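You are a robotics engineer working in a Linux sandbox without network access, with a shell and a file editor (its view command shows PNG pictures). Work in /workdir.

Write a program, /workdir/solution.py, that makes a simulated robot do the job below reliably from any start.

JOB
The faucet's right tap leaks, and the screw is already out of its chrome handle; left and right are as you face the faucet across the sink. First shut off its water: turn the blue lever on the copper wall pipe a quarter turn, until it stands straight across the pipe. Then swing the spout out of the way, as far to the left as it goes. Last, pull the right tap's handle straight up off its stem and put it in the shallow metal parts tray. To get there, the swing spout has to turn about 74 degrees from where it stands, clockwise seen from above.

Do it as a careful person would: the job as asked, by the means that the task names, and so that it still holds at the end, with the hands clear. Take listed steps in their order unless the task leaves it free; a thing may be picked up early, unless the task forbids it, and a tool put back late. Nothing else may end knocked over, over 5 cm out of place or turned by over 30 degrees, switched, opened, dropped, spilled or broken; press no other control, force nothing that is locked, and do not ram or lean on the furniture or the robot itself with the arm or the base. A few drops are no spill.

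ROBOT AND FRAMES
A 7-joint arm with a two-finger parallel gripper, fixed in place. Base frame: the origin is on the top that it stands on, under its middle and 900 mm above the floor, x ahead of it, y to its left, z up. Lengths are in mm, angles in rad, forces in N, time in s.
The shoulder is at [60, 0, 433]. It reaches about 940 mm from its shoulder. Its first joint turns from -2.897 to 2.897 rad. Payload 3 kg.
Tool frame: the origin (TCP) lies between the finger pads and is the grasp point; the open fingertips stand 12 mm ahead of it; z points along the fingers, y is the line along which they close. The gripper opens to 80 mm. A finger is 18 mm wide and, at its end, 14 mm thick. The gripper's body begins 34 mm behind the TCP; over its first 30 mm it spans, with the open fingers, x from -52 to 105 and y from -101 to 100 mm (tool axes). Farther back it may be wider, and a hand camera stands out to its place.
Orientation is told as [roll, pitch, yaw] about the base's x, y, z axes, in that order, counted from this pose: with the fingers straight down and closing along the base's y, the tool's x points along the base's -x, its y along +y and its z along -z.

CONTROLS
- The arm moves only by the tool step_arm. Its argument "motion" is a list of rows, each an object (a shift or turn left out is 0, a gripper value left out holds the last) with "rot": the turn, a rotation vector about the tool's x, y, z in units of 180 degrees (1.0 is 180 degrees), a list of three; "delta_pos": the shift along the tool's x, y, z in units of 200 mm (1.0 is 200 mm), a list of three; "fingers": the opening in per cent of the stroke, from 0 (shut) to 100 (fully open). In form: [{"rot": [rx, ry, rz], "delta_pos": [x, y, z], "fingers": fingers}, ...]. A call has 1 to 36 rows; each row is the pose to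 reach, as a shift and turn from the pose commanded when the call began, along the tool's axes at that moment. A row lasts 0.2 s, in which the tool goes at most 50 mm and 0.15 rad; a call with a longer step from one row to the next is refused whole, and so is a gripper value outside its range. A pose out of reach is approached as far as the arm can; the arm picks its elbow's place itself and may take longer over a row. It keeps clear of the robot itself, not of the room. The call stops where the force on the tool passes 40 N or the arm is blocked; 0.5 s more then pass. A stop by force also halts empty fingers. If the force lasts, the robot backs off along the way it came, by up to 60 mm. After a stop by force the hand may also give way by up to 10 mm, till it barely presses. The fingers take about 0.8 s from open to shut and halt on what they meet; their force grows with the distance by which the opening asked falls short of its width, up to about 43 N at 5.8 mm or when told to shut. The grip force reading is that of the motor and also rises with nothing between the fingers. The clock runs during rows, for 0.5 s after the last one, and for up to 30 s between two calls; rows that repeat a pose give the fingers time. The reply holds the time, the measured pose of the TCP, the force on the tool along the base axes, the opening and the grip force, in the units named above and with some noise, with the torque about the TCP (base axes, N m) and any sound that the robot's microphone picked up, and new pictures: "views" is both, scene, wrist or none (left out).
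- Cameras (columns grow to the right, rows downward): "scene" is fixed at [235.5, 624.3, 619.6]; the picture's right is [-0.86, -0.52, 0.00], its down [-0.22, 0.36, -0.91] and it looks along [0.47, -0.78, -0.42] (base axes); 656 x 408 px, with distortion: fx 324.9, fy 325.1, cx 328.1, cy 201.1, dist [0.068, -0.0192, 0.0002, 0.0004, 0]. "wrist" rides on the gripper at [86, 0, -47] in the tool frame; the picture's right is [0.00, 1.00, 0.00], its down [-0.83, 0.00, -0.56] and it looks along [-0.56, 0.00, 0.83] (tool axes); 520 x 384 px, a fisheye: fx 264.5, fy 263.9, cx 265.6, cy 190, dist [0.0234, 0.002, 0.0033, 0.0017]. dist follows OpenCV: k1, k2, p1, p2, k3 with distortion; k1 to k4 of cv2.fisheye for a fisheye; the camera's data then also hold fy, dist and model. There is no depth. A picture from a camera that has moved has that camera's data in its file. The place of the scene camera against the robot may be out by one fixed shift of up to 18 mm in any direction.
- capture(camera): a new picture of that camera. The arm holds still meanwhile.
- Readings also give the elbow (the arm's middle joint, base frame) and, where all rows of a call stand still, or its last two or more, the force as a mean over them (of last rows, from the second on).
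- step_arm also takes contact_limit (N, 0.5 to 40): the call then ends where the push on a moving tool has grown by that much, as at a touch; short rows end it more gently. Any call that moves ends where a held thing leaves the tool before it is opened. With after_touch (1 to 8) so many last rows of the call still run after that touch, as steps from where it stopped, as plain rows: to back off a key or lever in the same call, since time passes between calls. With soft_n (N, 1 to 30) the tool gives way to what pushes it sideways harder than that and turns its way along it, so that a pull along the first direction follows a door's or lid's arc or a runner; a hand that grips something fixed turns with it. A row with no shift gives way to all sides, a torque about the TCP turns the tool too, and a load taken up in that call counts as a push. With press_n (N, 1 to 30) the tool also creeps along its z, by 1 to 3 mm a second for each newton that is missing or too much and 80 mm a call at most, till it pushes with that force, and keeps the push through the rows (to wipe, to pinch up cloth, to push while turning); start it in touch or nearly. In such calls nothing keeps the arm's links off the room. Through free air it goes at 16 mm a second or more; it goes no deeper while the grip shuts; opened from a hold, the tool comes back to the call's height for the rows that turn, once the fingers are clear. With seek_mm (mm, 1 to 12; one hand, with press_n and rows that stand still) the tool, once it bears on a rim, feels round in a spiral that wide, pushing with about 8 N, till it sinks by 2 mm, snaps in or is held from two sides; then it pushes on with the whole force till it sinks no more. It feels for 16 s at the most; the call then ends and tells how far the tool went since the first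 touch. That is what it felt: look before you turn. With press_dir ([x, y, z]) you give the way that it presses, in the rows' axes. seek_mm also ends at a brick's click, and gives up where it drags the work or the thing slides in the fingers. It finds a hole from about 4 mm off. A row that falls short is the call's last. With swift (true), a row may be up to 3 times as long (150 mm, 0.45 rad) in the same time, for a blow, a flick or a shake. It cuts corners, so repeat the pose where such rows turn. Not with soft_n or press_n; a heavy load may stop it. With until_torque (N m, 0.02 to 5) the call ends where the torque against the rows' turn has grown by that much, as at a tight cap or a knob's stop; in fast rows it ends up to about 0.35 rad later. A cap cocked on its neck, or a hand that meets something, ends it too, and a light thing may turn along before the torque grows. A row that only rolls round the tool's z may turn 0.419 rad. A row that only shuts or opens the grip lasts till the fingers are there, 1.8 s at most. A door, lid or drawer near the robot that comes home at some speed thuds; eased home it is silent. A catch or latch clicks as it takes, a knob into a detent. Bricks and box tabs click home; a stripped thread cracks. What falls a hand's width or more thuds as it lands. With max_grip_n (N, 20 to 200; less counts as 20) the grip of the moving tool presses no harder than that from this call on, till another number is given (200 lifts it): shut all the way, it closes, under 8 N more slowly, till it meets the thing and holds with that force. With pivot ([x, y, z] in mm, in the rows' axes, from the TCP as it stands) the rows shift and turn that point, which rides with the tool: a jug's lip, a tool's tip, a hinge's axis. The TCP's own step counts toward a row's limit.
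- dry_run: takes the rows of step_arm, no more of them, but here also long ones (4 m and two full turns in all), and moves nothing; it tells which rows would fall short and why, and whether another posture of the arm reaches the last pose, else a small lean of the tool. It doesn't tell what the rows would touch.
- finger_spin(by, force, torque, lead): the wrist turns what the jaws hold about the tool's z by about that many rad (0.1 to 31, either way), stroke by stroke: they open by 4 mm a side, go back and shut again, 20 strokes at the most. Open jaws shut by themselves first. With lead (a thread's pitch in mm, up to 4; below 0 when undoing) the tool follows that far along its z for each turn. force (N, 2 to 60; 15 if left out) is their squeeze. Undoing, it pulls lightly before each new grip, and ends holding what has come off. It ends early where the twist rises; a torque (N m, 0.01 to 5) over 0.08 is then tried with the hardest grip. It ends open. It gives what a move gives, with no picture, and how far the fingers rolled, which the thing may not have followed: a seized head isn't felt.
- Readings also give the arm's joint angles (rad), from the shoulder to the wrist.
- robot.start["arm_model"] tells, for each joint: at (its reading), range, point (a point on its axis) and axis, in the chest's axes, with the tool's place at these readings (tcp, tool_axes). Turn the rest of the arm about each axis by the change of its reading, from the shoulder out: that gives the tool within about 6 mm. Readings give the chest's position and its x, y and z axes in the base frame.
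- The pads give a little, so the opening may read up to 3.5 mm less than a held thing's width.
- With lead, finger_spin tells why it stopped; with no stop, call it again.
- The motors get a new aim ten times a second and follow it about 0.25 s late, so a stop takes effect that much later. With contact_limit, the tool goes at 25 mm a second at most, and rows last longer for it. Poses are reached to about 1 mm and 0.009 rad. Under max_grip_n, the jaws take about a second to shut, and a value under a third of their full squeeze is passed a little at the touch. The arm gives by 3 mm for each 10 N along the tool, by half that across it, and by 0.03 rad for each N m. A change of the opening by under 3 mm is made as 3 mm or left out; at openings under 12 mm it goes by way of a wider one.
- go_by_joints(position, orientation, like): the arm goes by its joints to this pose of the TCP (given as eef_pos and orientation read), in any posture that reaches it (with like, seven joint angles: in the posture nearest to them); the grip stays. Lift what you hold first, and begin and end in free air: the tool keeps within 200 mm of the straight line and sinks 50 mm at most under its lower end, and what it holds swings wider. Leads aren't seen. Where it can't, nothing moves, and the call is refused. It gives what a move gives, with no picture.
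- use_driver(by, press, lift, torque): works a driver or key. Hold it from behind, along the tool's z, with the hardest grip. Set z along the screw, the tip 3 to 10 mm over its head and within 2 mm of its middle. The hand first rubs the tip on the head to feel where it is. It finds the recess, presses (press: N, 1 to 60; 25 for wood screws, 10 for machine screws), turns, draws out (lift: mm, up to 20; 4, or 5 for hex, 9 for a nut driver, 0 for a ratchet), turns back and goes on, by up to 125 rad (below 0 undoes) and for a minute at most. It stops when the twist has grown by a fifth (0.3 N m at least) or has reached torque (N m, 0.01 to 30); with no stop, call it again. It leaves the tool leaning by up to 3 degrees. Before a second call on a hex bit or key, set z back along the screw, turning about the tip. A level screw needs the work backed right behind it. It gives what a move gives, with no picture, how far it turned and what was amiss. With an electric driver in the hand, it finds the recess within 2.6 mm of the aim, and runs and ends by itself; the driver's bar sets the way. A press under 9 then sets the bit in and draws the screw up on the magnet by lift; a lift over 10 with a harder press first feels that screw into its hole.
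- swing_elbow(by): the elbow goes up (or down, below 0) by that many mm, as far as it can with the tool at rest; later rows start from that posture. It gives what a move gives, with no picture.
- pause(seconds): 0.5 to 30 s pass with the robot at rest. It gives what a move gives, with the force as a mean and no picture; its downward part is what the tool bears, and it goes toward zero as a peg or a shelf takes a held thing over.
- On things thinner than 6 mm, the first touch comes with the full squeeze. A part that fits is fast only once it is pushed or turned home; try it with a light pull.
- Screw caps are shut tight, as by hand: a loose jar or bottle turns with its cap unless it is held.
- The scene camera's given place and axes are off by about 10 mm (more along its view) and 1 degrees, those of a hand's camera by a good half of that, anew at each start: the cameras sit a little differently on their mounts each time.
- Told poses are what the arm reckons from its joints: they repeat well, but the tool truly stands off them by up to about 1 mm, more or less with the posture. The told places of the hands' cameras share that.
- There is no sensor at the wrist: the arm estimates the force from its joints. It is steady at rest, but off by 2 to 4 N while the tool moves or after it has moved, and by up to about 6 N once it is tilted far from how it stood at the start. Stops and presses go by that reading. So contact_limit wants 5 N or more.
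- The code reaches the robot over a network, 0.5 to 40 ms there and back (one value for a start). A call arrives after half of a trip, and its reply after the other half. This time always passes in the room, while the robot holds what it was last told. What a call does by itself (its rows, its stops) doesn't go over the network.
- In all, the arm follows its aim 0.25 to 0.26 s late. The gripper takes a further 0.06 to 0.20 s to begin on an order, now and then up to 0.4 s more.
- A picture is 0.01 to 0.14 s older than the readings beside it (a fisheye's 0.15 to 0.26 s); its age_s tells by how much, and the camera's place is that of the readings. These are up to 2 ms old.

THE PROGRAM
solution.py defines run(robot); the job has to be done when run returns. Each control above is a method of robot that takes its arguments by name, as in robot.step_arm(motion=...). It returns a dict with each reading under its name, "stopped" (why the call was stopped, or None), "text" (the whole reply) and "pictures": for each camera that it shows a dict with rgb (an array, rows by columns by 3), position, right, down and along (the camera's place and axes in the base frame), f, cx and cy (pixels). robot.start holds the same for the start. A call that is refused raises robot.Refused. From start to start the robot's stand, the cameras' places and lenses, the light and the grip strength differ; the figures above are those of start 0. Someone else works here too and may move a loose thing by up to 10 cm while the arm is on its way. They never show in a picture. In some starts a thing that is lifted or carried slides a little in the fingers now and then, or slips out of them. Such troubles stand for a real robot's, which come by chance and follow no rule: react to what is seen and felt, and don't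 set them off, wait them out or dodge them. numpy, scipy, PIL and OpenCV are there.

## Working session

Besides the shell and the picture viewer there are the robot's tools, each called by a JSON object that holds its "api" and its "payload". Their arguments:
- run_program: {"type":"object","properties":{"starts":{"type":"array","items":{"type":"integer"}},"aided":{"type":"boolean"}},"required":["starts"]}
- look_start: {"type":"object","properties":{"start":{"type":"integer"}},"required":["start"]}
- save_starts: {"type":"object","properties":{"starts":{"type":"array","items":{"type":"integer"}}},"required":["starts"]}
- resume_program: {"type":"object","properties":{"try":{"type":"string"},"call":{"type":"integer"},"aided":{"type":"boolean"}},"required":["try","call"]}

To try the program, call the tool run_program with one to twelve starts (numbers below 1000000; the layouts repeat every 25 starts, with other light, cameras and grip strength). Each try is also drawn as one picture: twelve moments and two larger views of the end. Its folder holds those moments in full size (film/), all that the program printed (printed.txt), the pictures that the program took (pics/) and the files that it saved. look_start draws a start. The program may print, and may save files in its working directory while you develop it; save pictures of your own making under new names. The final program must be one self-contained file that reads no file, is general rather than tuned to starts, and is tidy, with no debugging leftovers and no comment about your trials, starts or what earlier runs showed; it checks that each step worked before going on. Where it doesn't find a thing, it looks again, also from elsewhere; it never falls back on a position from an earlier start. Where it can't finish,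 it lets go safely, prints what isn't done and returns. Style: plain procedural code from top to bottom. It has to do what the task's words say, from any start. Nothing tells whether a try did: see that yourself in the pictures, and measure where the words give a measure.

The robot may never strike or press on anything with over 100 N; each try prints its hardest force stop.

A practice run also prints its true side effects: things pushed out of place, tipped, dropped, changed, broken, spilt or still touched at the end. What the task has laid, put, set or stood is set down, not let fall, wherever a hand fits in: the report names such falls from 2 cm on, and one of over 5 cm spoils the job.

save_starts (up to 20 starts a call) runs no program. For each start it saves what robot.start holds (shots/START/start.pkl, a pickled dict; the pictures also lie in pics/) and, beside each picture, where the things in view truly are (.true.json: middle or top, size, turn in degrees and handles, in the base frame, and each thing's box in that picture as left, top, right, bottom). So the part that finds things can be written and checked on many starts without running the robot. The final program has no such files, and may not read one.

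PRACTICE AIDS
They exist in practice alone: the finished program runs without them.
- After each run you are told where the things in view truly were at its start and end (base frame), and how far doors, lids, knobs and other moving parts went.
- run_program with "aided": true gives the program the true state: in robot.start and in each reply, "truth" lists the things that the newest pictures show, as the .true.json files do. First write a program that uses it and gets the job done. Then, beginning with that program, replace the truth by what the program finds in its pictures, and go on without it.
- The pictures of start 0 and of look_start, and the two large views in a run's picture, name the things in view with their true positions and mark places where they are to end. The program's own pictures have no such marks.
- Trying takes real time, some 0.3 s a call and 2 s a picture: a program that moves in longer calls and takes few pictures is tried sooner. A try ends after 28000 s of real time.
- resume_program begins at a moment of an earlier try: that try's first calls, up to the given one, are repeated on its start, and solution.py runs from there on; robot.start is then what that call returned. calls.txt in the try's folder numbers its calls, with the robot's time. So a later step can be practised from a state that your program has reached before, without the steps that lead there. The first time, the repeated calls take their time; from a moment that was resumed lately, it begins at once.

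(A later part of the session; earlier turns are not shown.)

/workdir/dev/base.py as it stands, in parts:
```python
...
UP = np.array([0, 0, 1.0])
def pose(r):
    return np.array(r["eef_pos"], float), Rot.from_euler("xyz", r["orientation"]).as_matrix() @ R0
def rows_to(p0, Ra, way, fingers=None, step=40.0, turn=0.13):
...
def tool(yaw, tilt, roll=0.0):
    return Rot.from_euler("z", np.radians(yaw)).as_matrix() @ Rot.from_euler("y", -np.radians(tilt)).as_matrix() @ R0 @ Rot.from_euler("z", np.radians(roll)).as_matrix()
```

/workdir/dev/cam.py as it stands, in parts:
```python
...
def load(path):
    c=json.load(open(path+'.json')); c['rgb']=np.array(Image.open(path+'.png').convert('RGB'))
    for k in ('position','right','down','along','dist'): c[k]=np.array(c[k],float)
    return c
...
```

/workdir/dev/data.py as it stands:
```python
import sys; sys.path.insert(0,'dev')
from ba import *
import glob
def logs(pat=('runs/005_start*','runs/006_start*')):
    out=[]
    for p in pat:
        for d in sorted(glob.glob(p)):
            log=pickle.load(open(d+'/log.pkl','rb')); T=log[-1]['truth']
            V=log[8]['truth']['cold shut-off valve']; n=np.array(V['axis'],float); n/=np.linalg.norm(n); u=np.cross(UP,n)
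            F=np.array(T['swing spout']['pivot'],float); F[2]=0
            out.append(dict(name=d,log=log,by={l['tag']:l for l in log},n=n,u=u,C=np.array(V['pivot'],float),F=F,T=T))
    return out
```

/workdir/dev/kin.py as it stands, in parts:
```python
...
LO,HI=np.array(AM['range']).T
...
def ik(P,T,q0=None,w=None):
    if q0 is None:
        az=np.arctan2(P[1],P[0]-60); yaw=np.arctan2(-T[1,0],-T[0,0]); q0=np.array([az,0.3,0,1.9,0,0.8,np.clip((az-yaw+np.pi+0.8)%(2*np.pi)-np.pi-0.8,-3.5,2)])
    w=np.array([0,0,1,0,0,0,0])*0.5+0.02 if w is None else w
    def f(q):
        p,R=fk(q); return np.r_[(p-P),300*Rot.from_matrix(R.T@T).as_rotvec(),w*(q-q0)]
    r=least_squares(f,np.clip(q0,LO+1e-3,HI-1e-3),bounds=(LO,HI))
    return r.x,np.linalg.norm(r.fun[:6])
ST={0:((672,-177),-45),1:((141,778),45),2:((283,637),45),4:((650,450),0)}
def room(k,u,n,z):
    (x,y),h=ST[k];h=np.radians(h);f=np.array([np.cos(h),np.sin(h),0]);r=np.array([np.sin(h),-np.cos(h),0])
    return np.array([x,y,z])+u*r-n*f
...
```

View /workdir/start0/pics/000_scene.png

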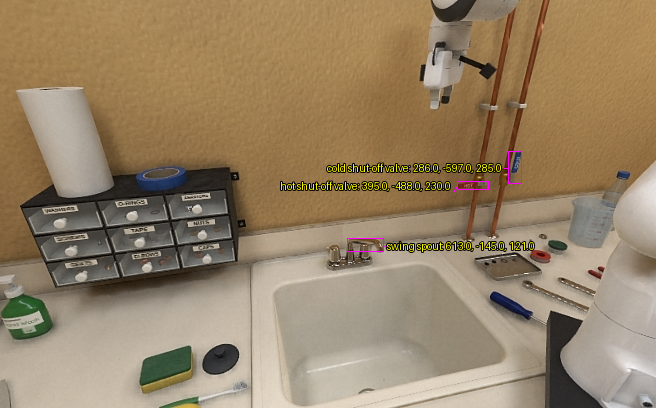

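```bash
cd /workdir; cat runs/006_start0/calls.txt | cut -c1-150 | tail -40; python3 - <<'E'
import sys; sys.path.insert(0,'dev')
from data import *
L=logs()
for d in L:
    print(d['name'])
    for k,v in d['T'].items():
        if d is L[0] or 'handle' in k or 'tray' in k: print('  ',v)
d=L[1]
ims=[d['by'][t]['cam']['rgb'] for t in ('faucet6','faucet7','faucet8','tray1','tray2','faucet2')]
Image.fromarray(np.vstack([np.hstack(ims[:3]),np.hstack(ims[3:])])).save('dev/a.png')
E
```

```text
32 35.3 s step_arm
33 36.6 s step_arm
34 36.6 s capture
35 39.1 s step_arm
36 39.1 s capture
37 41.4 s step_arm
38 42.9 s step_arm
39 43.8 s step_arm
40 43.9 s capture
41 45.8 s step_arm
42 46.8 s go_by_joints
43 48.9 s go_by_joints
44 51.1 s step_arm
45 51.2 s capture
46 53.1 s step_arm
47 53.1 s capture
48 55.0 s step_arm
49 55.0 s capture
50 56.4 s step_arm
51 58.3 s step_arm
52 58.3 s capture
53 60.0 s step_arm
54 61.8 s step_arm
55 63.7 s step_arm
56 65.6 s step_arm
57 67.1 s step_arm
58 69.8 s step_arm
59 69.8 s capture
60 71.9 s step_arm
61 73.5 s step_arm
62 74.6 s step_arm
63 74.6 s capture
64 77.4 s step_arm
65 77.4 s capture
66 78.4 s step_arm
67 78.4 s capture
68 80.7 s step_arm
69 80.7 s capture
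70 82.0 s step_arm
71 82.0 s capture
runs/005_start4
   {'name': 'cold shut-off valve', 'centre': [674.0, -175.0, 230.0], 'handles': [[674.0, -190.0, 230.0]], 'moves': 'turns', 'axis': [-1.0, 0.0, 0.0], 'pivot': [677.0, -120.0, 230.0], 'now': -0.0, 'shut_open': [0.0, 90.0]}
   {'name': 'swing spout', 'centre': [617.0, 508.0, 121.0], 'handles': [[607.0, 525.0, 134.0]], 'moves': 'turns', 'axis': [0.0, 0.0, 1.0], 'pivot': [650.0, 450.0, 61.0], 'now': -60.0, 'shut_open': [-60.0, 60.0]}
   {'name': 'hot shut-off valve', 'centre': [674.0, 35.0, 230.0], 'handles': [[674.0, 50.0, 230.0]], 'moves': 'turns', 'axis': [1.0, 0.0, 0.0], 'pivot': [677.0, -20.0, 230.0], 'now': -0.0, 'shut_open': [0.0, 90.0]}
   {'name': 'worn washer', 'centre': [545.0, -75.0, 6.0], 'size': [13.0, 13.0, 4.0], 'yaw': -90.0, 'tilt': 0, 'foot_top_z': [4.0, 8.0]}
   {'name': 'parts tray', 'centre': [520.0, -25.0, 7.0], 'size': [160.0, 110.0, 14.0], 'yaw': -90.0, 'tilt': 0, 'foot_top_z': [0.0, 14.0]}
   {'name': 'thread tape spool', 'centre': [540.0, -165.0, 8.0], 'size': [54.0, 54.0, 15.0], 'yaw': -90.0, 'tilt': 0, 'foot_top_z': [0.0, 15.0]}
   {'name': 'cold index cap', 'centre': [630.0, -150.0, 2.0], 'size': [19.0, 18.0, 4.0], 'yaw': -90.0, 'tilt': 0, 'foot_top_z': [0.0, 4.0]}
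   {'name': 'lid', 'centre': [565.0, -250.0, 24.0], 'size': [54.0, 54.0, 10.0], 'yaw': -90.0, 'tilt': 0, 'foot_top_z': [20.0, 29.0]}
   {'name': 'cold handle screw', 'centre': [630.0, -210.0, 6.0], 'size': [9.0, 9.0, 12.0], 'yaw': -90.0, 'tilt': 0, 'foot_top_z': [0.0, 12.0]}
   {'name': 'grease tub', 'centre': [565.0, -250.0, 13.0], 'size': [46.0, 46.0, 25.0], 'yaw': -90.0, 'tilt': 0, 'foot_top_z': [0.0, 25.0]}
   {'name': 'combination wrench', 'centre': [350.0, -70.0, 5.0], 'size': [215.0, 39.0, 11.0], 'yaw': -148.0, 'tilt': 1, 'foot_top_z': [-2.0, 12.0], 'handles': [[349.0, -70.0, 5.0]]}
   {'name': 'flat screwdriver', 'centre': [315.0, 75.0, 13.0], 'size': [199.0, 25.0, 29.0], 'yaw': -156.0, 'tilt': 30, 'foot_top_z': [-6.0, 32.0]}
   {'name': 'small o-ring', 'centre': [547.0, -40.0, 5.0], 'size': [19.0, 19.0, 3.0], 'yaw': -90.0, 'tilt': 0, 'foot_top_z': [4.0, 7.0]}
   {'name': 'new washer', 'centre': [545.0, 25.0, 6.0], 'size': [13.0, 13.0, 4.0], 'yaw': -90.0, 'tilt': 0, 'foot_top_z': [4.0, 8.0]}
   {'name': 'measuring jug', 'centre': [590.0, -410.0, 73.0], 'size': [173.0, 120.0, 145.0], 'yaw': -120.0, 'tilt': 0, 'foot_top_z': [0.0, 145.0], 'handles': [[550.0, -480.0, 80.0]]}
   {'name': 'aerator', 'centre': [650.0, -280.0, 5.0], 'size': [25.0, 25.0, 10.0], 'yaw': -90.0, 'tilt': 0, 'foot_top_z': [0.0, 10.0]}
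   {'name': 'vinegar bottle cap', 'centre': [660.0, -550.0, 214.0], 'size': [32.0, 32.0, 16.0], 'yaw': -120.0, 'tilt': 0, 'foot_top_z': [206.0, 222.0]}
   {'name': 'adjustable spanner', 'centre': [340.0, -170.0, 8.0], 'size': [208.0, 56.0, 15.0], 'yaw': -156.0, 'tilt': 0, 'foot_top_z': [0.0, 16.0], 'handles': [[374.0, -156.0, 5.0]]}
   {'name': 'long flat-nose pliers', 'centre': [329.0, -285.0, 8.0], 'size': [243.0, 58.0, 17.0], 'yaw': -170.0, 'tilt': 1, 'foot_top_z': [-2.0, 18.0], 'handles': [[384.0, -275.0, 7.0]]}
   {'name': 'vinegar bottle', 'centre': [660.0, -550.0, 109.0], 'size': [66.0, 66.0, 218.0], 'yaw': -120.0, 'tilt': 0, 'foot_top_z': [0.0, 218.0]}
   {'name': 'hot tap handle', 'centre': [650.0, 505.0, 52.0], 'size': [46.0, 38.0, 48.0], 'yaw': 90.0, 'tilt': 0, 'foot_top_z': [29.0, 76.0]}
   {'name': 'cold tap handle', 'centre': [650.0, 395.0, 52.0], 'size': [46.0, 38.0, 48.0], 'yaw': -90.0, 'tilt': 0, 'foot_top_z': [29.0, 76.0]}
   {'name': 'aerators drawer', 'centre': [655.0, 864.0, 279.0], 'handles': [[564.0, 864.0, 291.0]], 'moves': 'slides', 'axis': [-1.0, 0.0, 0.0], 'now': 0.0, 'shut_open': [0.0, 115.0]}
   {'name': 'nuts drawer', 'centre': [655.0, 864.0, 207.0], 'handles': [[564.0, 864.0, 219.0]], 'moves': 'slides', 'axis': [-1.0, 0.0, 0.0], 'now': 0.0, 'shut_open': [0.0, 115.0]}
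   {'name': 'caps drawer', 'centre': [655.0, 864.0, 135.0], 'handles': [[564.0, 864.0, 147.0]], 'moves': 'slides', 'axis': [-1.0, 0.0, 0.0], 'now': 0.0, 'shut_open': [0.0, 115.0]}
   {'name': 'spout outlet', 'centre': [575.0, 580.0, 137.0], 'moves': 'turns', 'axis': [-0.19, 0.32, -0.93], 'pivot': [575.0, 580.0, 139.0], 'now': 0.0, 'shut_open': [0.0, 0.0]}
   {'name': 'hot index cap', 'centre': [650.0, 501.0, 76.0], 'size': [19.0, 18.0, 4.0], 'yaw': 90.0, 'tilt': 0, 'foot_top_z': [74.0, 78.0]}
   {'name': 'compression nut', 'centre': [624.0, 894.0, 200.0], 'size': [21.0, 21.0, 11.0], 'yaw': -90.0, 'tilt': 0, 'foot_top_z': [194.0, 205.0]}
   {'name': 'copper end cap', 'centre': [624.0, 894.0, 130.0], 'size': [18.0, 18.0, 15.0], 'yaw': -90.0, 'tilt': 0, 'foot_top_z': [122.0, 137.0]}
   {'name': 'sink stopper', 'centre': [375.0, 835.0, 14.0], 'size': [80.0, 80.0, 27.0], 'yaw': -90.0, 'tilt': 0, 'foot_top_z': [0.0, 27.0]}
runs/006_start0
   {'name': 'parts tray', 'centre': [244.0, -421.0, 7.0], 'size': [160.0, 110.0, 14.0], 'yaw': -135.0, 'tilt': 0, 'foot_top_z': [0.0, 14.0]}
   {'name': 'cold handle screw', 'centre': [191.0, -629.0, 6.0], 'size': [9.0, 9.0, 12.0], 'yaw': -135.0, 'tilt': 0, 'foot_top_z': [0.0, 12.0]}
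   {'name': 'hot tap handle', 'centre': [711.0, -138.0, 52.0], 'size': [46.0, 38.0, 48.0], 'yaw': 45.0, 'tilt': 0, 'foot_top_z': [29.0, 76.0]}
   {'name': 'cold tap handle', 'centre': [633.0, -215.0, 52.0], 'size': [46.0, 38.0, 48.0], 'yaw': -135.0, 'tilt': 0, 'foot_top_z': [29.0, 76.0]}
runs/006_start1
   {'name': 'parts tray', 'centre': [385.0, 350.0, 7.0], 'size': [160.0, 110.0, 14.0], 'yaw': -45.0, 'tilt': 0, 'foot_top_z': [0.0, 14.0]}
   {'name': 'cold handle screw', 'centre': [594.0, 297.0, 6.0], 'size': [9.0, 9.0, 12.0], 'yaw': -45.0, 'tilt': 0, 'foot_top_z': [0.0, 12.0]}
   {'name': 'hot tap handle', 'centre': [102.0, 817.0, 52.0], 'size': [46.0, 38.0, 48.0], 'yaw': 135.0, 'tilt': 0, 'foot_top_z': [29.0, 76.0]}
   {'name': 'cold tap handle', 'centre': [180.0, 739.0, 52.0], 'size': [46.0, 38.0, 48.0], 'yaw': -45.0, 'tilt': 0, 'foot_top_z': [29.0, 76.0]}
runs/006_start11
   {'name': 'parts tray', 'centre': [527.0, 209.0, 7.0], 'size': [160.0, 110.0, 14.0], 'yaw': -45.0, 'tilt': 0, 'foot_top_z': [0.0, 14.0]}
   {'name': 'cold handle screw', 'centre': [735.0, 156.0, 6.0], 'size': [9.0, 9.0, 12.0], 'yaw': -45.0, 'tilt': 0, 'foot_top_z': [0.0, 12.0]}
   {'name': 'hot tap handle', 'centre': [244.0, 675.0, 52.0], 'size': [46.0, 38.0, 48.0], 'yaw': 135.0, 'tilt': 0, 'foot_top_z': [29.0, 76.0]}
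   {'name': 'cold tap handle', 'centre': [321.0, 598.0, 52.0], 'size': [46.0, 38.0, 48.0], 'yaw': -45.0, 'tilt': 0, 'foot_top_z': [29.0, 76.0]}
runs/006_start12
   {'name': 'parts tray', 'centre': [520.0, -25.0, 7.0], 'size': [160.0, 110.0, 14.0], 'yaw': -90.0, 'tilt': 0, 'foot_top_z': [0.0, 14.0]}
   {'name': 'cold handle screw', 'centre': [630.0, -210.0, 6.0], 'size': [9.0, 9.0, 12.0], 'yaw': -90.0, 'tilt': 0, 'foot_top_z': [0.0, 12.0]}
   {'name': 'hot tap handle', 'centre': [650.0, 505.0, 52.0], 'size': [46.0, 38.0, 48.0], 'yaw': 90.0, 'tilt': 0, 'foot_top_z': [29.0, 76.0]}
   {'name': 'cold tap handle', 'centre': [650.0, 395.0, 52.0], 'size': [46.0, 38.0, 48.0], 'yaw': -90.0, 'tilt': 0, 'foot_top_z': [29.0, 76.0]}
runs/006_start16
   {'name': 'parts tray', 'centre': [385.0, 350.0, 7.0], 'size': [160.0, 110.0, 14.0], 'yaw': -45.0, 'tilt': 0, 'foot_top_z': [0.0, 14.0]}
   {'name': 'cold handle screw', 'centre': [594.0, 297.0, 6.0], 'size': [9.0, 9.0, 12.0], 'yaw': -45.0, 'tilt': 0, 'foot_top_z': [0.0, 12.0]}
   {'name': 'hot tap handle', 'centre': [102.0, 817.0, 52.0], 'size': [46.0, 38.0, 48.0], 'yaw': 135.0, 'tilt': 0, 'foot_top_z': [29.0, 76.0]}
   {'name': 'cold tap handle', 'centre': [180.0, 739.0, 52.0], 'size': [46.0, 38.0, 48.0], 'yaw': -45.0, 'tilt': 0, 'foot_top_z': [29.0, 76.0]}
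runs/006_start2
   {'name': 'parts tray', 'centre': [527.0, 209.0, 7.0], 'size': [160.0, 110.0, 14.0], 'yaw': -45.0, 'tilt': 0, 'foot_top_z': [0.0, 14.0]}
   {'name': 'cold handle screw', 'centre': [735.0, 156.0, 6.0], 'size': [9.0, 9.0, 12.0], 'yaw': -45.0, 'tilt': 0, 'foot_top_z': [0.0, 12.0]}
   {'name': 'hot tap handle', 'centre': [244.0, 675.0, 52.0], 'size': [46.0, 38.0, 48.0], 'yaw': 135.0, 'tilt': 0, 'foot_top_z': [29.0, 76.0]}
   {'name': 'cold tap handle', 'centre': [321.0, 598.0, 52.0], 'size': [46.0, 38.0, 48.0], 'yaw': -45.0, 'tilt': 0, 'foot_top_z': [29.0, 76.0]}
runs/006_start3
   {'name': 'parts tray', 'centre': [244.0, -421.0, 7.0], 'size': [160.0, 110.0, 14.0], 'yaw': -135.0, 'tilt': 0, 'foot_top_z': [0.0, 14.0]}
   {'name': 'cold handle screw', 'centre': [191.0, -629.0, 6.0], 'size': [9.0, 9.0, 12.0], 'yaw': -135.0, 'tilt': 0, 'foot_top_z': [0.0, 12.0]}
   {'name': 'hot tap handle', 'centre': [711.0, -138.0, 52.0], 'size': [46.0, 38.0, 48.0], 'yaw': 45.0, 'tilt': 0, 'foot_top_z': [29.0, 76.0]}
   {'name': 'cold tap handle', 'centre': [633.0, -215.0, 52.0], 'size': [46.0, 38.0, 48.0], 'yaw': -135.0, 'tilt': 0, 'foot_top_z': [29.0, 76.0]}
```

View /workdir/dev/a.png

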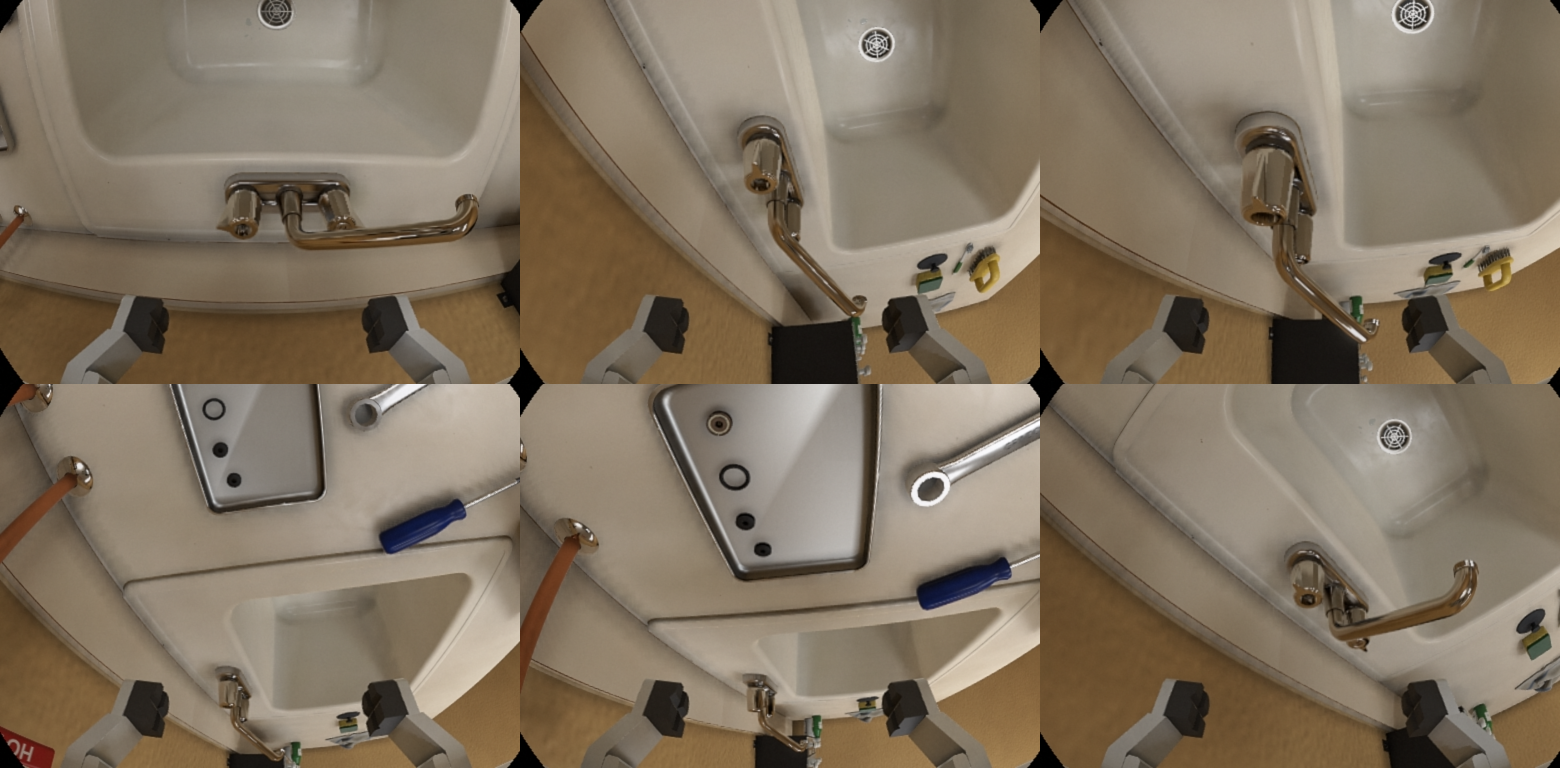

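```bash
cd /workdir; cp solution.py dev/explore1.py; cat > dev/grasp_run.py <<'E'
def run(robot):
    S = {"r": robot.start}
    log = []
    T = {}
    def note(r):
        if "eef_pos" in r: S["r"] = r
        for t in r.get("truth", []): T[t["name"]] = t
    note(robot.pause(seconds=0.5))
    S["cmd"] = pose(S["r"])
    def short(r): return f"p={r['eef_pos']} F={r['force']} T={r['ft_torque']} w={r['width']} gf={r['gripper_force']} stop={r['stopped']}"
    def go(way, tag="", fingers=None, step=40.0, **kw):
        p, R = S["cmd"]
        rows = rows_to(p, R, way, fingers, step)
        r = robot.step_arm(motion=rows, **kw); note(r)
        S["cmd"] = pose(r) if r["stopped"] else way[-1]
        print(tag, len(rows), "miss", np.round(way[-1][0] - pose(r)[0], 1), short(r))
        return r
    def look(tag):
        r = robot.capture(camera="wrist"); note(r)
        log.append(dict(tag=tag, cam=r["pictures"]["wrist"], r={k: v for k, v in S["r"].items() if k != "pictures"}, truth=dict(T)))
        pickle.dump(log, open("log.pkl", "wb"))
    def grip(f):
        note(robot.step_arm(motion=[{"fingers": f}])); print("grip", short(S["r"]))
    look("first")
    y = np.radians(T["cold tap handle"]["yaw"]); u = np.array([np.cos(y), np.sin(y), 0]); n = np.cross(u, UP)
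    H = np.degrees(np.arctan2(-n[1], -n[0]))
    F = np.array(T["swing spout"]["pivot"], float); F[2] = 0
    G = F + 50.8 * u + 60 * UP
    Q = tool(H + 45, 20)
    back = -Q[:, 2]
    go([(G + 130 * UP + 20 * n + 20 * u, Q)], "over"); look("over")
    go([(G + 60 * back, Q)], "pre"); look("pre")
    go([(G + 35 * back, Q)], "pre2"); look("pre2")
    grip(75)
    go([(G, Q)], "in", step=6, contact_limit=8); look("in")
    note(robot.pause(seconds=0.5)); print("pause", short(S["r"]))
    grip(0); look("held")
    note(robot.pause(seconds=0.5)); print("pause", short(S["r"]))
    for dz in (2, 4, 6, 8, 11, 15, 20, 30, 45):
        go([(G + dz * UP, Q)], f"up{dz}")
    look("up")
    print(T["cold tap handle"])
    Q2 = tool(H + 60, 20)
    go([(G + 50 * UP + 20 * n + 30 * u, Q), (F + 260 * u + 30 * n + 110 * UP, Q), (F + 400 * u + 130 * n + 110 * UP, Q2)], "carry"); look("carry")
    P = F + 475 * u + 148 * n
    go([(P + 110 * UP, Q2)], "above"); look("above")
    go([(P + 45 * UP, Q2)], "low", step=15); look("low")
    r = go([(P + 22 * UP, Q2)], "touch", step=2, contact_limit=6); print(r["text"]); look("touch")
    print(T["cold tap handle"])
    grip(75); look("open")
    p, R = S["cmd"]
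    go([(p - 60 * Q2[:, 2], Q2), (p + 130 * UP - 60 * Q2[:, 2], Q2)], "away", step=15); look("away")
    print(T["cold tap handle"])
E
cat dev/base.py dev/grasp_run.py > solution.py
```

```text
(no output)
```

{"api": "resume_program", "payload": {"try": "006_start0", "call": 63, "aided": true}}

```text
start 0: the program ran to its end; ended at 104 s after 37 calls; force stops 0; side effects: none; picture: runs/007_start0/film.png
truly, at the start (base frame, mm): cold shut-off valve middle [286.0, -597.0, 285.0], turned to 90.0 degrees (shut 0.0, open 90.0); swing spout middle [613.0, -145.0, 121.0], turned to 17.0 degrees (shut -60.0, open 60.0); hot shut-off valve middle [395.0, -488.0, 230.0], turned to -0.0 degrees (shut 0.0, open 90.0)
truly, at the end (base frame, mm): cold shut-off valve middle [247.0, -636.0, 230.0], turned to -0.0 degrees (shut 0.0, open 90.0); swing spout middle [689.0, -112.0, 121.0], turned to -60.0 degrees (shut -60.0, open 60.0); cold tap handle middle [230.0, -413.0, 28.0], turned -124.0 degrees; hot shut-off valve middle [395.0, -488.0, 230.0], turned to -0.0 degrees (shut 0.0, open 90.0); parts tray middle [244.0, -421.0, 7.0], turned -135.0 degrees; small o-ring middle [253.0, -450.0, 5.0], turned -135.0 degrees; worn washer middle [226.0, -474.0, 6.0], turned -135.0 degrees; new washer middle [279.0, -428.0, 6.0], turned -135.0 degrees; new washer middle [297.0, -403.0, 6.0], turned -135.0 degrees; thread tape spool middle [159.0, -534.0, 8.0], turned -135.0 degrees; combination wrench middle [92.0, -332.0, 5.0], turned 167.0 degrees; cold index cap middle [233.0, -587.0, 2.0], turned -135.0 degrees; flat screwdriver middle [170.0, -205.0, 13.0], turned 159.0 degrees; lid middle [117.0, -612.0, 24.0], turned -135.0 degrees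; adjustable spanner middle [14.0, -396.0, 8.0], turned 159.0 degrees; cold handle screw middle [191.0, -629.0, 6.0], turned -135.0 degrees
truly, parts that move: cold shut-off valve turns from 0 (shut) to 90 (open) degrees: 90 at the start, -0 to 90 on the way, -0 at the end; swing spout turns from -60 (shut) to 60 (open) degrees: 17 at the start, -60 to 17 on the way, -60 at the end; hot shut-off valve turns from 0 (shut) to 90 (open) degrees: -0 at the start, -0 to -0 on the way, -0 at the end; aerators drawer slides from 0 (shut) to 115 (open) mm: 0 at the start, 0 to 0 on the way, 0 at the end; nuts drawer slides from 0 (shut) to 115 (open) mm: 0 at the start, 0 to 0 on the way, 0 at the end; caps drawer slides from 0 (shut) to 115 (open) mm: 0 at the start, 0 to 0 on the way, 0 at the end; spout outlet turns from 0 (shut) to 0 (open) degrees: 0 at the start, 0 to 0 on the way, 0 at the end; cold tap turns from 0 (shut) to 180 (open) degrees: 0 at the start, 0 to 0 on the way, 0 at the end
F=[0.5, -0.3, -1.0] T=[0.12, 0.14, -0.26] w=36.2 gf=42.9 stop=None
up11 1 miss [-0.  -0.5  0.2] p=[636.1, -212.4, 70.8] F=[0.7, -0.1, -2.3] T=[-0.06, 0.02, -0.3] w=36.2 gf=43.3 stop=None
up15 1 miss [ 0.3 -0.7  0.6] p=[635.8, -212.2, 74.4] F=[1.0, 0.5, -1.5] T=[-0.04, 0.11, -0.23] w=36.2 gf=42.8 stop=None
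up20 1 miss [ 0.2 -1.   0.9] p=[635.9, -211.9, 79.1] F=[1.2, -0.1, -1.9] T=[0.08, 0.11, -0.18] w=36.2 gf=42.8 stop=None
up30 1 miss [-0.  -0.6  0.2] p=[636.1, -212.3, 89.8] F=[1.6, -1.2, -2.0] T=[0.25, 0.24, -0.09] w=36.2 gf=43.3 stop=None
up45 1 miss [ 0.6 -1.3  0.9] p=[635.5, -211.6, 104.1] F=[0.7, -1.9, -1.2] T=[0.29, 0.12, 0.1] w=36.2 gf=43.4 stop=None
{'name': 'cold tap handle', 'centre': [633.0, -215.0, 97.0], 'size': [46.0, 38.0, 48.0], 'yaw': -135.0, 'tilt': 0, 'foot_top_z': [73.0, 121.0]}
carry 11 miss [-0.7  0.7 -0.2] p=[297.9, -368.6, 110.2] F=[1.2, -1.8, -1.0] T=[0.21, 0.24, -0.01] w=35.8 gf=42.1 stop=None
above 2 miss [-0.5  1.5 -0.6] p=[232.0, -409.7, 110.6] F=[1.1, -1.6, -0.7] T=[0.38, 0.35, -0.07] w=35.8 gf=41.8 stop=None
low 5 miss [-0.3  1.3 -0.5] p=[231.8, -409.5, 45.5] F=[1.7, -1.8, 0.1] T=[0.13, 0.28, 0.03] w=35.8 gf=41.7 stop=None
touch 12 miss [  0.2   1.5 -15.5] p=[231.3, -409.7, 37.5] F=[2.0, -1.6, -0.2] T=[0.3, 0.36, 0.0] w=35.8 gf=41.4 stop=stopped in row 6: the force on the tool changed by as much as was asked; the commanded pose now lies on the row's line, as far along as the tool got
t: 99.4
eef_pos: [231.3, -409.7, 37.5]
orientation: [0.003, -0.342, 0.265]
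force: [2.0, -1.6, -0.2]
ft_torque: [0.3, 0.36, 0.0]
width: 35.8
gripper_force: 41.4
joint angles: [-2.03, 0.885, 0.524, 2.372, -0.761, 0.112, -1.157]
elbow: [-30.9, -278.0, 577.9]
joints allow a turn about the tool's z of: [4.712, -2.793]
chest position: [-0.0, -0.1, 432.9]
chest axes: [[1.0, 0.0, 0.0], [0.0, 1.0, 0.0], [0.0, 0.0, 1.0]]
stopped in row 6: the force on the tool changed by as much as was asked; the commanded pose now lies on the row's line, as far along as the tool got
{'name': 'cold tap handle', 'centre': [229.0, -413.0, 29.0], 'size': [46.0, 38.0, 48.0], 'yaw': -124.0, 'tilt': 6, 'foot_top_z': [2.0, 56.0]}
grip p=[231.8, -409.4, 37.4] F=[1.7, -1.9, -0.2] T=[0.17, 0.05, -0.01] w=59.9 gf=0.0 stop=None
away 13 miss [ 0.5 -0.5 -0.3] p=[211.0, -414.5, 224.2] F=[0.2, -1.3, -0.6] T=[0.13, 0.1, -0.1] w=59.9 gf=0.0 stop=None
{'name': 'cold tap handle', 'centre': [230.0, -413.0, 28.0], 'size': [46.0, 38.0, 48.0], 'yaw': -124.0, 'tilt': 0, 'foot_top_z': [4.0, 52.0]}
```

```bash
cd /workdir; head -22 runs/007_start0/printed.txt | cut -c1-200; python3 - <<'E'
import sys; sys.path.insert(0,'dev')
from data import *
log=pickle.load(open('runs/007_start0/log.pkl','rb'))
ims=[]
for l in log[1:]:
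    im=l['cam']['rgb'].copy(); cv2.putText(im,l['tag'],(40,20),0,0.6,(255,0,0),2); ims.append(im)
while len(ims)%3: ims.append(ims[0]*0)
Image.fromarray(np.vstack([np.hstack(ims[i:i+3]) for i in range(0,len(ims),3)])).save('dev/a.png')
E
```

```text
over 7 miss [-0.5 -0.  -0.2] p=[608.3, -212.9, 190.2] F=[-0.3, -1.5, 0.5] T=[0.21, 0.03, 0.0] w=79.9 gf=0.2 stop=None
pre 2 miss [ 0.5 -0.2  0.6] p=[615.1, -212.7, 115.8] F=[1.4, -1.6, 1.0] T=[0.26, 0.22, -0.11] w=79.9 gf=0.0 stop=None
pre2 1 miss [ 0.  -0.9  0.3] p=[624.1, -212.0, 92.6] F=[0.5, -2.3, -0.1] T=[0.19, 0.11, 0.05] w=79.9 gf=0.1 stop=None
grip p=[623.9, -212.0, 92.5] F=[0.5, -2.1, -0.2] T=[0.21, 0.15, -0.01] w=59.9 gf=0.1 stop=None
in 6 miss [ 0.4 -0.8  0.8] p=[635.7, -212.1, 59.2] F=[0.6, -1.4, 0.0] T=[0.23, 0.13, 0.0] w=59.9 gf=0.1 stop=None
pause p=[635.6, -212.2, 59.5] F=[0.6, -1.6, -0.2] T=[0.24, 0.12, -0.03] w=59.9 gf=0.1 stop=None
grip p=[635.6, -212.3, 59.5] F=[0.7, -1.6, 0.0] T=[0.24, 0.13, -0.04] w=36.2 gf=42.8 stop=None
pause p=[635.6, -212.2, 59.5] F=[0.6, -1.7, 0.0] T=[0.24, 0.14, -0.02] w=36.2 gf=42.5 stop=None
up2 1 miss [ 0.5 -0.7  2.5] p=[635.6, -212.2, 59.5] F=[1.9, -2.3, -4.8] T=[0.21, 0.11, -0.01] w=36.2 gf=42.5 stop=None
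up4 1 miss [ 0.1 -0.6  0.4] p=[636.0, -212.3, 63.6] F=[0.6, -0.5, -0.7] T=[0.19, 0.13, -0.15] w=36.2 gf=42.7 stop=None
up6 1 miss [ 0.1 -0.6  0.9] p=[636.0, -212.3, 65.1] F=[0.4, -0.5, -1.4] T=[0.08, -0.05, -0.22] w=36.2 gf=43.0 stop=None
up8 1 miss [ 0.3 -0.6  1. ] p=[635.8, -212.3, 67.0] F=[0.5, -0.3, -1.0] T=[0.12, 0.14, -0.26] w=36.2 gf=42.9 stop=None
up11 1 miss [-0.  -0.5  0.2] p=[636.1, -212.4, 70.8] F=[0.7, -0.1, -2.3] T=[-0.06, 0.02, -0.3] w=36.2 gf=43.3 stop=None
up15 1 miss [ 0.3 -0.7  0.6] p=[635.8, -212.2, 74.4] F=[1.0, 0.5, -1.5] T=[-0.04, 0.11, -0.23] w=36.2 gf=42.8 stop=None
up20 1 miss [ 0.2 -1.   0.9] p=[635.9, -211.9, 79.1] F=[1.2, -0.1, -1.9] T=[0.08, 0.11, -0.18] w=36.2 gf=42.8 stop=None
up30 1 miss [-0.  -0.6  0.2] p=[636.1, -212.3, 89.8] F=[1.6, -1.2, -2.0] T=[0.25, 0.24, -0.09] w=36.2 gf=43.3 stop=None
up45 1 miss [ 0.6 -1.3  0.9] p=[635.5, -211.6, 104.1] F=[0.7, -1.9, -1.2] T=[0.29, 0.12, 0.1] w=36.2 gf=43.4 stop=None
{'name': 'cold tap handle', 'centre': [633.0, -215.0, 97.0], 'size': [46.0, 38.0, 48.0], 'yaw': -135.0, 'tilt': 0, 'foot_top_z': [73.0, 121.0]}
carry 11 miss [-0.7  0.7 -0.2] p=[297.9, -368.6, 110.2] F=[1.2, -1.8, -1.0] T=[0.21, 0.24, -0.01] w=35.8 gf=42.1 stop=None
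above 2 miss [-0.5  1.5 -0.6] p=[232.0, -409.7, 110.6] F=[1.1, -1.6, -0.7] T=[0.38, 0.35, -0.07] w=35.8 gf=41.8 stop=None
low 5 miss [-0.3  1.3 -0.5] p=[231.8, -409.5, 45.5] F=[1.7, -1.8, 0.1] T=[0.13, 0.28, 0.03] w=35.8 gf=41.7 stop=None
touch 12 miss [  0.2   1.5 -15.5] p=[231.3, -409.7, 37.5] F=[2.0, -1.6, -0.2] T=[0.3, 0.36, 0.0] w=35.8 gf=41.4 stop=stopped in row 6: the force on the tool changed by as much as was asked; the comman
```

View /workdir/dev/a.png

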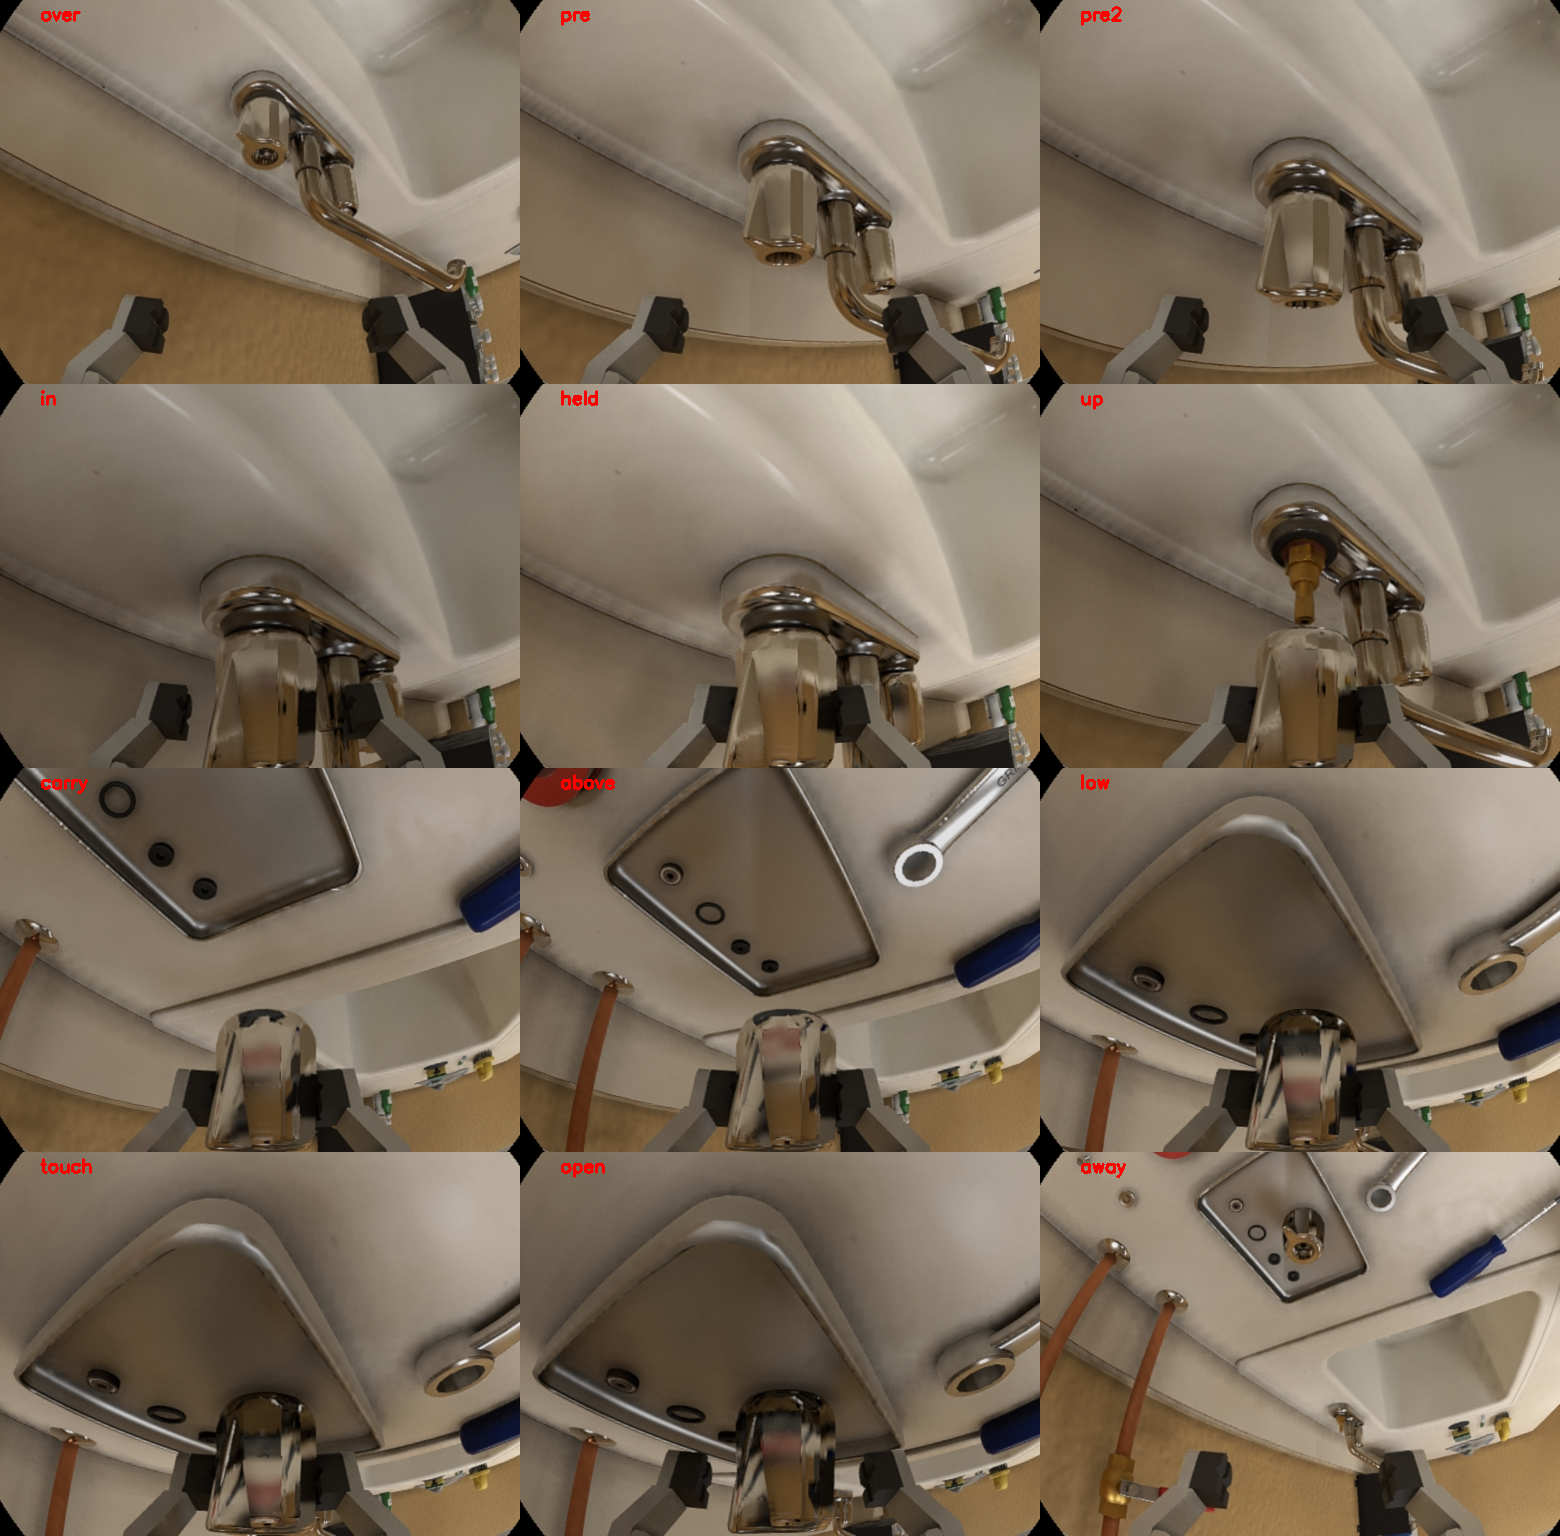

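```bash
cd /workdir; python3 - <<'E'
import re,glob,ast,numpy as np,sys
sys.path.insert(0,'dev')
from data import *
for d in logs():
    out=[]
    for l in open(d['name']+'/printed.txt'):
        m=re.match(r'(arc\S+|end|sarc\S+|send|in|sin) \d+ miss.* p=(\[.*?\]) o=.* F=(\[.*?\])',l)
        if m:
            p=np.array(eval(m[2]))-d['F'];F=np.array(eval(m[3]))
            out.append(f"{m[1]}:({F@d['u']:.0f},{F@d['n']:.0f},{F[2]:.0f})"+(f"z{p[2]:.1f}" if m[1] in('arc80','end') else ''))
    print(d['name'],' '.join(out),d['by']['lever6']['truth']['cold shut-off valve']['now'])
E
```

```text
runs/005_start4 in:(1,1,-0) arc0:(-2,-1,0) arc10:(-11,1,2) arc25:(-11,2,5) arc40:(-9,-3,7) arc55:(-6,-8,8) arc70:(-3,-5,10) arc80:(-2,0,11)z266.6 end:(1,1,1)z251.9 sin:(0,2,0) sarc15:(6,-1,4) sarc0:(4,-1,4) sarc-20:(7,2,3) sarc-40:(6,3,2) sarc-50:(6,3,2) send:(2,4,0) -0.0
runs/006_start0 in:(1,-0,0) arc0:(-1,1,2) arc10:(-16,7,4) arc25:(-16,8,6) arc40:(-17,2,7) arc55:(-16,-2,9) arc70:(-12,-13,12) arc80:(-7,-8,15)z268.4 end:(1,-0,2)z251.1 sin:(0,-1,2) sarc15:(6,-7,2) sarc0:(5,-6,6) sarc-20:(9,-2,7) sarc-40:(10,1,4) sarc-50:(8,3,4) send:(3,2,2) -0.0
runs/006_start1 in:(0,-0,2) arc0:(-0,-1,2) arc10:(-16,1,3) arc25:(-18,1,4) arc40:(-17,-0,5) arc55:(-17,-9,9) arc70:(-12,-9,14) arc80:(-5,-1,17)z268.0 end:(1,-1,1)z254.7 sin:(0,0,1) sarc15:(2,-3,2) sarc0:(3,-4,4) sarc-20:(3,-1,3) sarc-40:(4,-0,2) sarc-50:(3,2,0) send:(3,3,-0) 1.2
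runs/006_start11 in:(2,-0,-1) arc0:(-2,0,-1) arc10:(-10,2,4) arc25:(-10,5,2) arc40:(-10,-1,4) arc55:(-10,-8,6) arc70:(-6,-5,9) arc80:(-1,-2,10)z268.0 end:(0,-0,1)z251.3 sin:(1,-1,-0) sarc15:(3,-3,1) sarc0:(2,-4,2) sarc-20:(4,0,2) sarc-40:(4,1,1) sarc-50:(0,4,-1) send:(2,4,-1) -0.0
runs/006_start12 in:(-2,1,-0) arc0:(-2,-1,-0) arc10:(-16,1,4) arc25:(-15,-1,6) arc40:(-16,-7,8) arc55:(-14,-14,13) arc70:(-9,-9,15) arc80:(-4,-0,18)z267.1 end:(-0,0,1)z258.4 sin:(-0,-2,-0) sarc15:(4,-6,3) sarc0:(5,-6,5) sarc-20:(7,-1,4) sarc-40:(6,3,5) sarc-50:(6,6,4) send:(0,2,2) 3.6
runs/006_start16 in:(-0,-0,0) arc0:(-0,0,-1) arc10:(-14,1,1) arc25:(-13,-1,3) arc40:(-13,-8,4) arc55:(-10,-4,6) arc70:(-7,-2,12) arc80:(0,-2,14)z267.9 end:(1,-0,1)z252.0 sin:(0,-0,-0) sarc15:(2,-3,2) sarc0:(3,-4,3) sarc-20:(5,-1,2) sarc-40:(4,1,-1) sarc-50:(2,3,-4) send:(5,3,2) -0.0
runs/006_start2 in:(1,1,2) arc0:(1,-0,3) arc10:(-14,4,4) arc25:(-15,1,5) arc40:(-14,-6,8) arc55:(-13,-13,9) arc70:(-8,-7,12) arc80:(-1,-3,16)z268.5 end:(0,-2,2)z260.4 sin:(1,-0,-0) sarc15:(5,-7,3) sarc0:(5,-3,7) sarc-20:(5,-1,5) sarc-40:(5,1,3) sarc-50:(4,5,1) send:(2,2,0) 4.8
runs/006_start3 in:(-3,-0,3) arc0:(-1,1,1) arc10:(-15,7,5) arc25:(-14,6,7) arc40:(-14,3,8) arc55:(-13,-5,9) arc70:(-8,-12,12) arc80:(-6,-3,12)z267.2 end:(-0,-0,0)z259.0 sin:(-1,-1,2) sarc15:(5,-3,1) sarc0:(4,-7,5) sarc-20:(6,-2,5) sarc-40:(8,-0,3) sarc-50:(5,3,4) send:(-1,4,-0) 3.9
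```

```bash
cd /workdir; python3 - <<'E'
import sys; sys.path.insert(0,'dev')
from kin import *
np.set_printoptions(precision=2,suppress=True,linewidth=150)
print(LO,HI)
for yaw in (0,20,45,60,90):
  print('yaw',yaw)
  for (u,n,z) in ((475,148,35),(475,248,35),(475,48,35),(575,148,35),(375,148,35),(560,230,190)):
    s=''
    for k in ST:
        q,e=ik(room(k,u,n,z),tool(ST[k][1]+yaw,20)); m=np.minimum(q-LO,HI-q); s+=f" | e{e:.0f} j{m.argmin()+1} {m.min():.2f} q3={q[2]:.2f}"
    print('  ',(u,n,z),s)
E
```

```text
[-2.86 -1.73 -2.86  0.1  -2.86 -0.58 -3.65] [2.86 1.73 2.86 3.04 2.86 3.12 2.08]
yaw 0
   (475, 148, 35)  | e0 j6 0.07 q3=0.00 | e0 j6 0.07 q3=-0.00 | e0 j6 0.19 q3=0.00 | e0 j6 0.03 q3=0.00
   (475, 248, 35)  | e15 j6 0.00 q3=0.35 | e30 j6 0.00 q3=-0.04 | e0 j6 0.00 q3=0.06 | e37 j6 0.00 q3=0.07
   (475, 48, 35)  | e0 j6 0.28 q3=0.00 | e0 j6 0.31 q3=-0.00 | e0 j6 0.43 q3=0.08 | e0 j6 0.27 q3=0.00
   (575, 148, 35)  | e0 j6 0.22 q3=0.00 | e0 j6 0.09 q3=0.00 | e0 j6 0.38 q3=0.10 | e0 j6 0.09 q3=0.00
   (375, 148, 35)  | e5 j6 0.00 q3=0.12 | e0 j6 0.12 q3=-0.00 | e0 j6 0.10 q3=0.00 | e0 j6 0.05 q3=-0.00
   (560, 230, 190)  | e0 j4 0.38 q3=0.00 | e0 j4 0.42 q3=-0.00 | e0 j4 0.50 q3=0.00 | e0 j4 0.37 q3=-0.00
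yaw 20
   (475, 148, 35)  | e0 j6 0.17 q3=0.00 | e0 j6 0.09 q3=0.00 | e0 j6 0.79 q3=-0.00 | e0 j6 0.07 q3=0.00
   (475, 248, 35)  | e0 j6 0.00 q3=0.00 | e23 j6 0.00 q3=0.24 | e0 j6 0.11 q3=0.00 | e24 j6 0.00 q3=0.32
   (475, 48, 35)  | e0 j6 0.76 q3=0.00 | e0 j6 0.34 q3=0.01 | e0 j6 0.77 q3=0.00 | e0 j6 0.31 q3=0.01
   (575, 148, 35)  | e0 j6 0.84 q3=0.00 | e0 j6 0.16 q3=0.00 | e0 j6 0.84 q3=0.00 | e0 j6 0.17 q3=0.00
   (375, 148, 35)  | e0 j6 0.03 q3=0.00 | e0 j6 0.11 q3=0.00 | e0 j6 0.16 q3=0.00 | e0 j6 0.05 q3=0.00
   (560, 230, 190)  | e0 j4 0.38 q3=0.00 | e0 j4 0.33 q3=0.00 | e0 j4 0.51 q3=0.00 | e0 j4 0.30 q3=0.00
yaw 45
   (475, 148, 35)  | e0 j4 0.75 q3=0.00 | e0 j6 0.21 q3=0.00 | e0 j4 0.87 q3=0.00 | e0 j6 0.20 q3=0.00
   (475, 248, 35)  | e0 j6 0.21 q3=0.00 | e0 j6 0.00 q3=0.11 | e0 j4 0.66 q3=0.00 | e0 j6 0.00 q3=0.04
   (475, 48, 35)  | e0 j6 0.90 q3=0.00 | e0 j6 0.79 q3=0.00 | e0 j2 0.86 q3=0.00 | e0 j6 0.82 q3=0.00
   (575, 148, 35)  | e0 j4 0.85 q3=0.00 | e0 j4 0.81 q3=0.00 | e0 j2 0.93 q3=0.00 | e0 j4 0.79 q3=0.00
   (375, 148, 35)  | e0 j6 0.19 q3=0.00 | e0 j6 0.18 q3=0.00 | e0 j4 0.81 q3=0.00 | e0 j6 0.14 q3=0.00
   (560, 230, 190)  | e0 j4 0.41 q3=0.00 | e0 j4 0.30 q3=0.00 | e0 j4 0.55 q3=0.00 | e0 j4 0.28 q3=0.00
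yaw 60
   (475, 148, 35)  | e0 j4 0.74 q3=0.00 | e0 j4 0.79 q3=0.00 | e0 j4 0.87 q3=0.00 | e0 j4 0.75 q3=0.00
   (475, 248, 35)  | e0 j4 0.55 q3=0.00 | e0 j6 0.09 q3=0.00 | e0 j4 0.65 q3=0.00 | e0 j6 0.12 q3=0.00
   (475, 48, 35)  | e0 j2 0.93 q3=0.00 | e0 j6 0.88 q3=0.00 | e0 j2 0.86 q3=0.00 | e0 j6 0.90 q3=0.00
   (575, 148, 35)  | e0 j4 0.87 q3=0.00 | e0 j4 0.80 q3=0.00 | e0 j2 0.92 q3=0.00 | e0 j4 0.78 q3=0.00
   (375, 148, 35)  | e0 j4 0.69 q3=0.00 | e0 j6 0.81 q3=-0.00 | e0 j4 0.80 q3=0.00 | e0 j4 0.78 q3=-0.00
   (560, 230, 190)  | e0 j4 0.45 q3=0.00 | e0 j4 0.30 q3=0.00 | e0 j4 0.60 q3=0.00 | e0 j4 0.30 q3=0.00
yaw 90
   (475, 148, 35)  | e0 j4 0.76 q3=0.00 | e0 j4 0.78 q3=0.00 | e0 j4 0.91 q3=0.00 | e0 j4 0.74 q3=0.00
   (475, 248, 35)  | e0 j4 0.54 q3=0.00 | e0 j4 0.56 q3=0.00 | e0 j4 0.66 q3=0.00 | e0 j4 0.53 q3=0.00
   (475, 48, 35)  | e0 j2 0.91 q3=0.00 | e0 j2 0.89 q3=0.00 | e0 j2 0.83 q3=0.00 | e0 j2 0.92 q3=0.00
   (575, 148, 35)  | e0 j4 0.92 q3=0.00 | e0 j4 0.81 q3=0.00 | e0 j2 0.90 q3=0.00 | e0 j4 0.80 q3=0.00
   (375, 148, 35)  | e0 j4 0.68 q3=0.00 | e0 j4 0.82 q3=0.00 | e0 j4 0.81 q3=0.00 | e0 j4 0.75 q3=0.00
   (560, 230, 190)  | e0 j4 0.53 q3=0.00 | e0 j4 0.36 q3=0.00 | e0 j4 0.69 q3=0.00 | e0 j4 0.36 q3=0.00
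```

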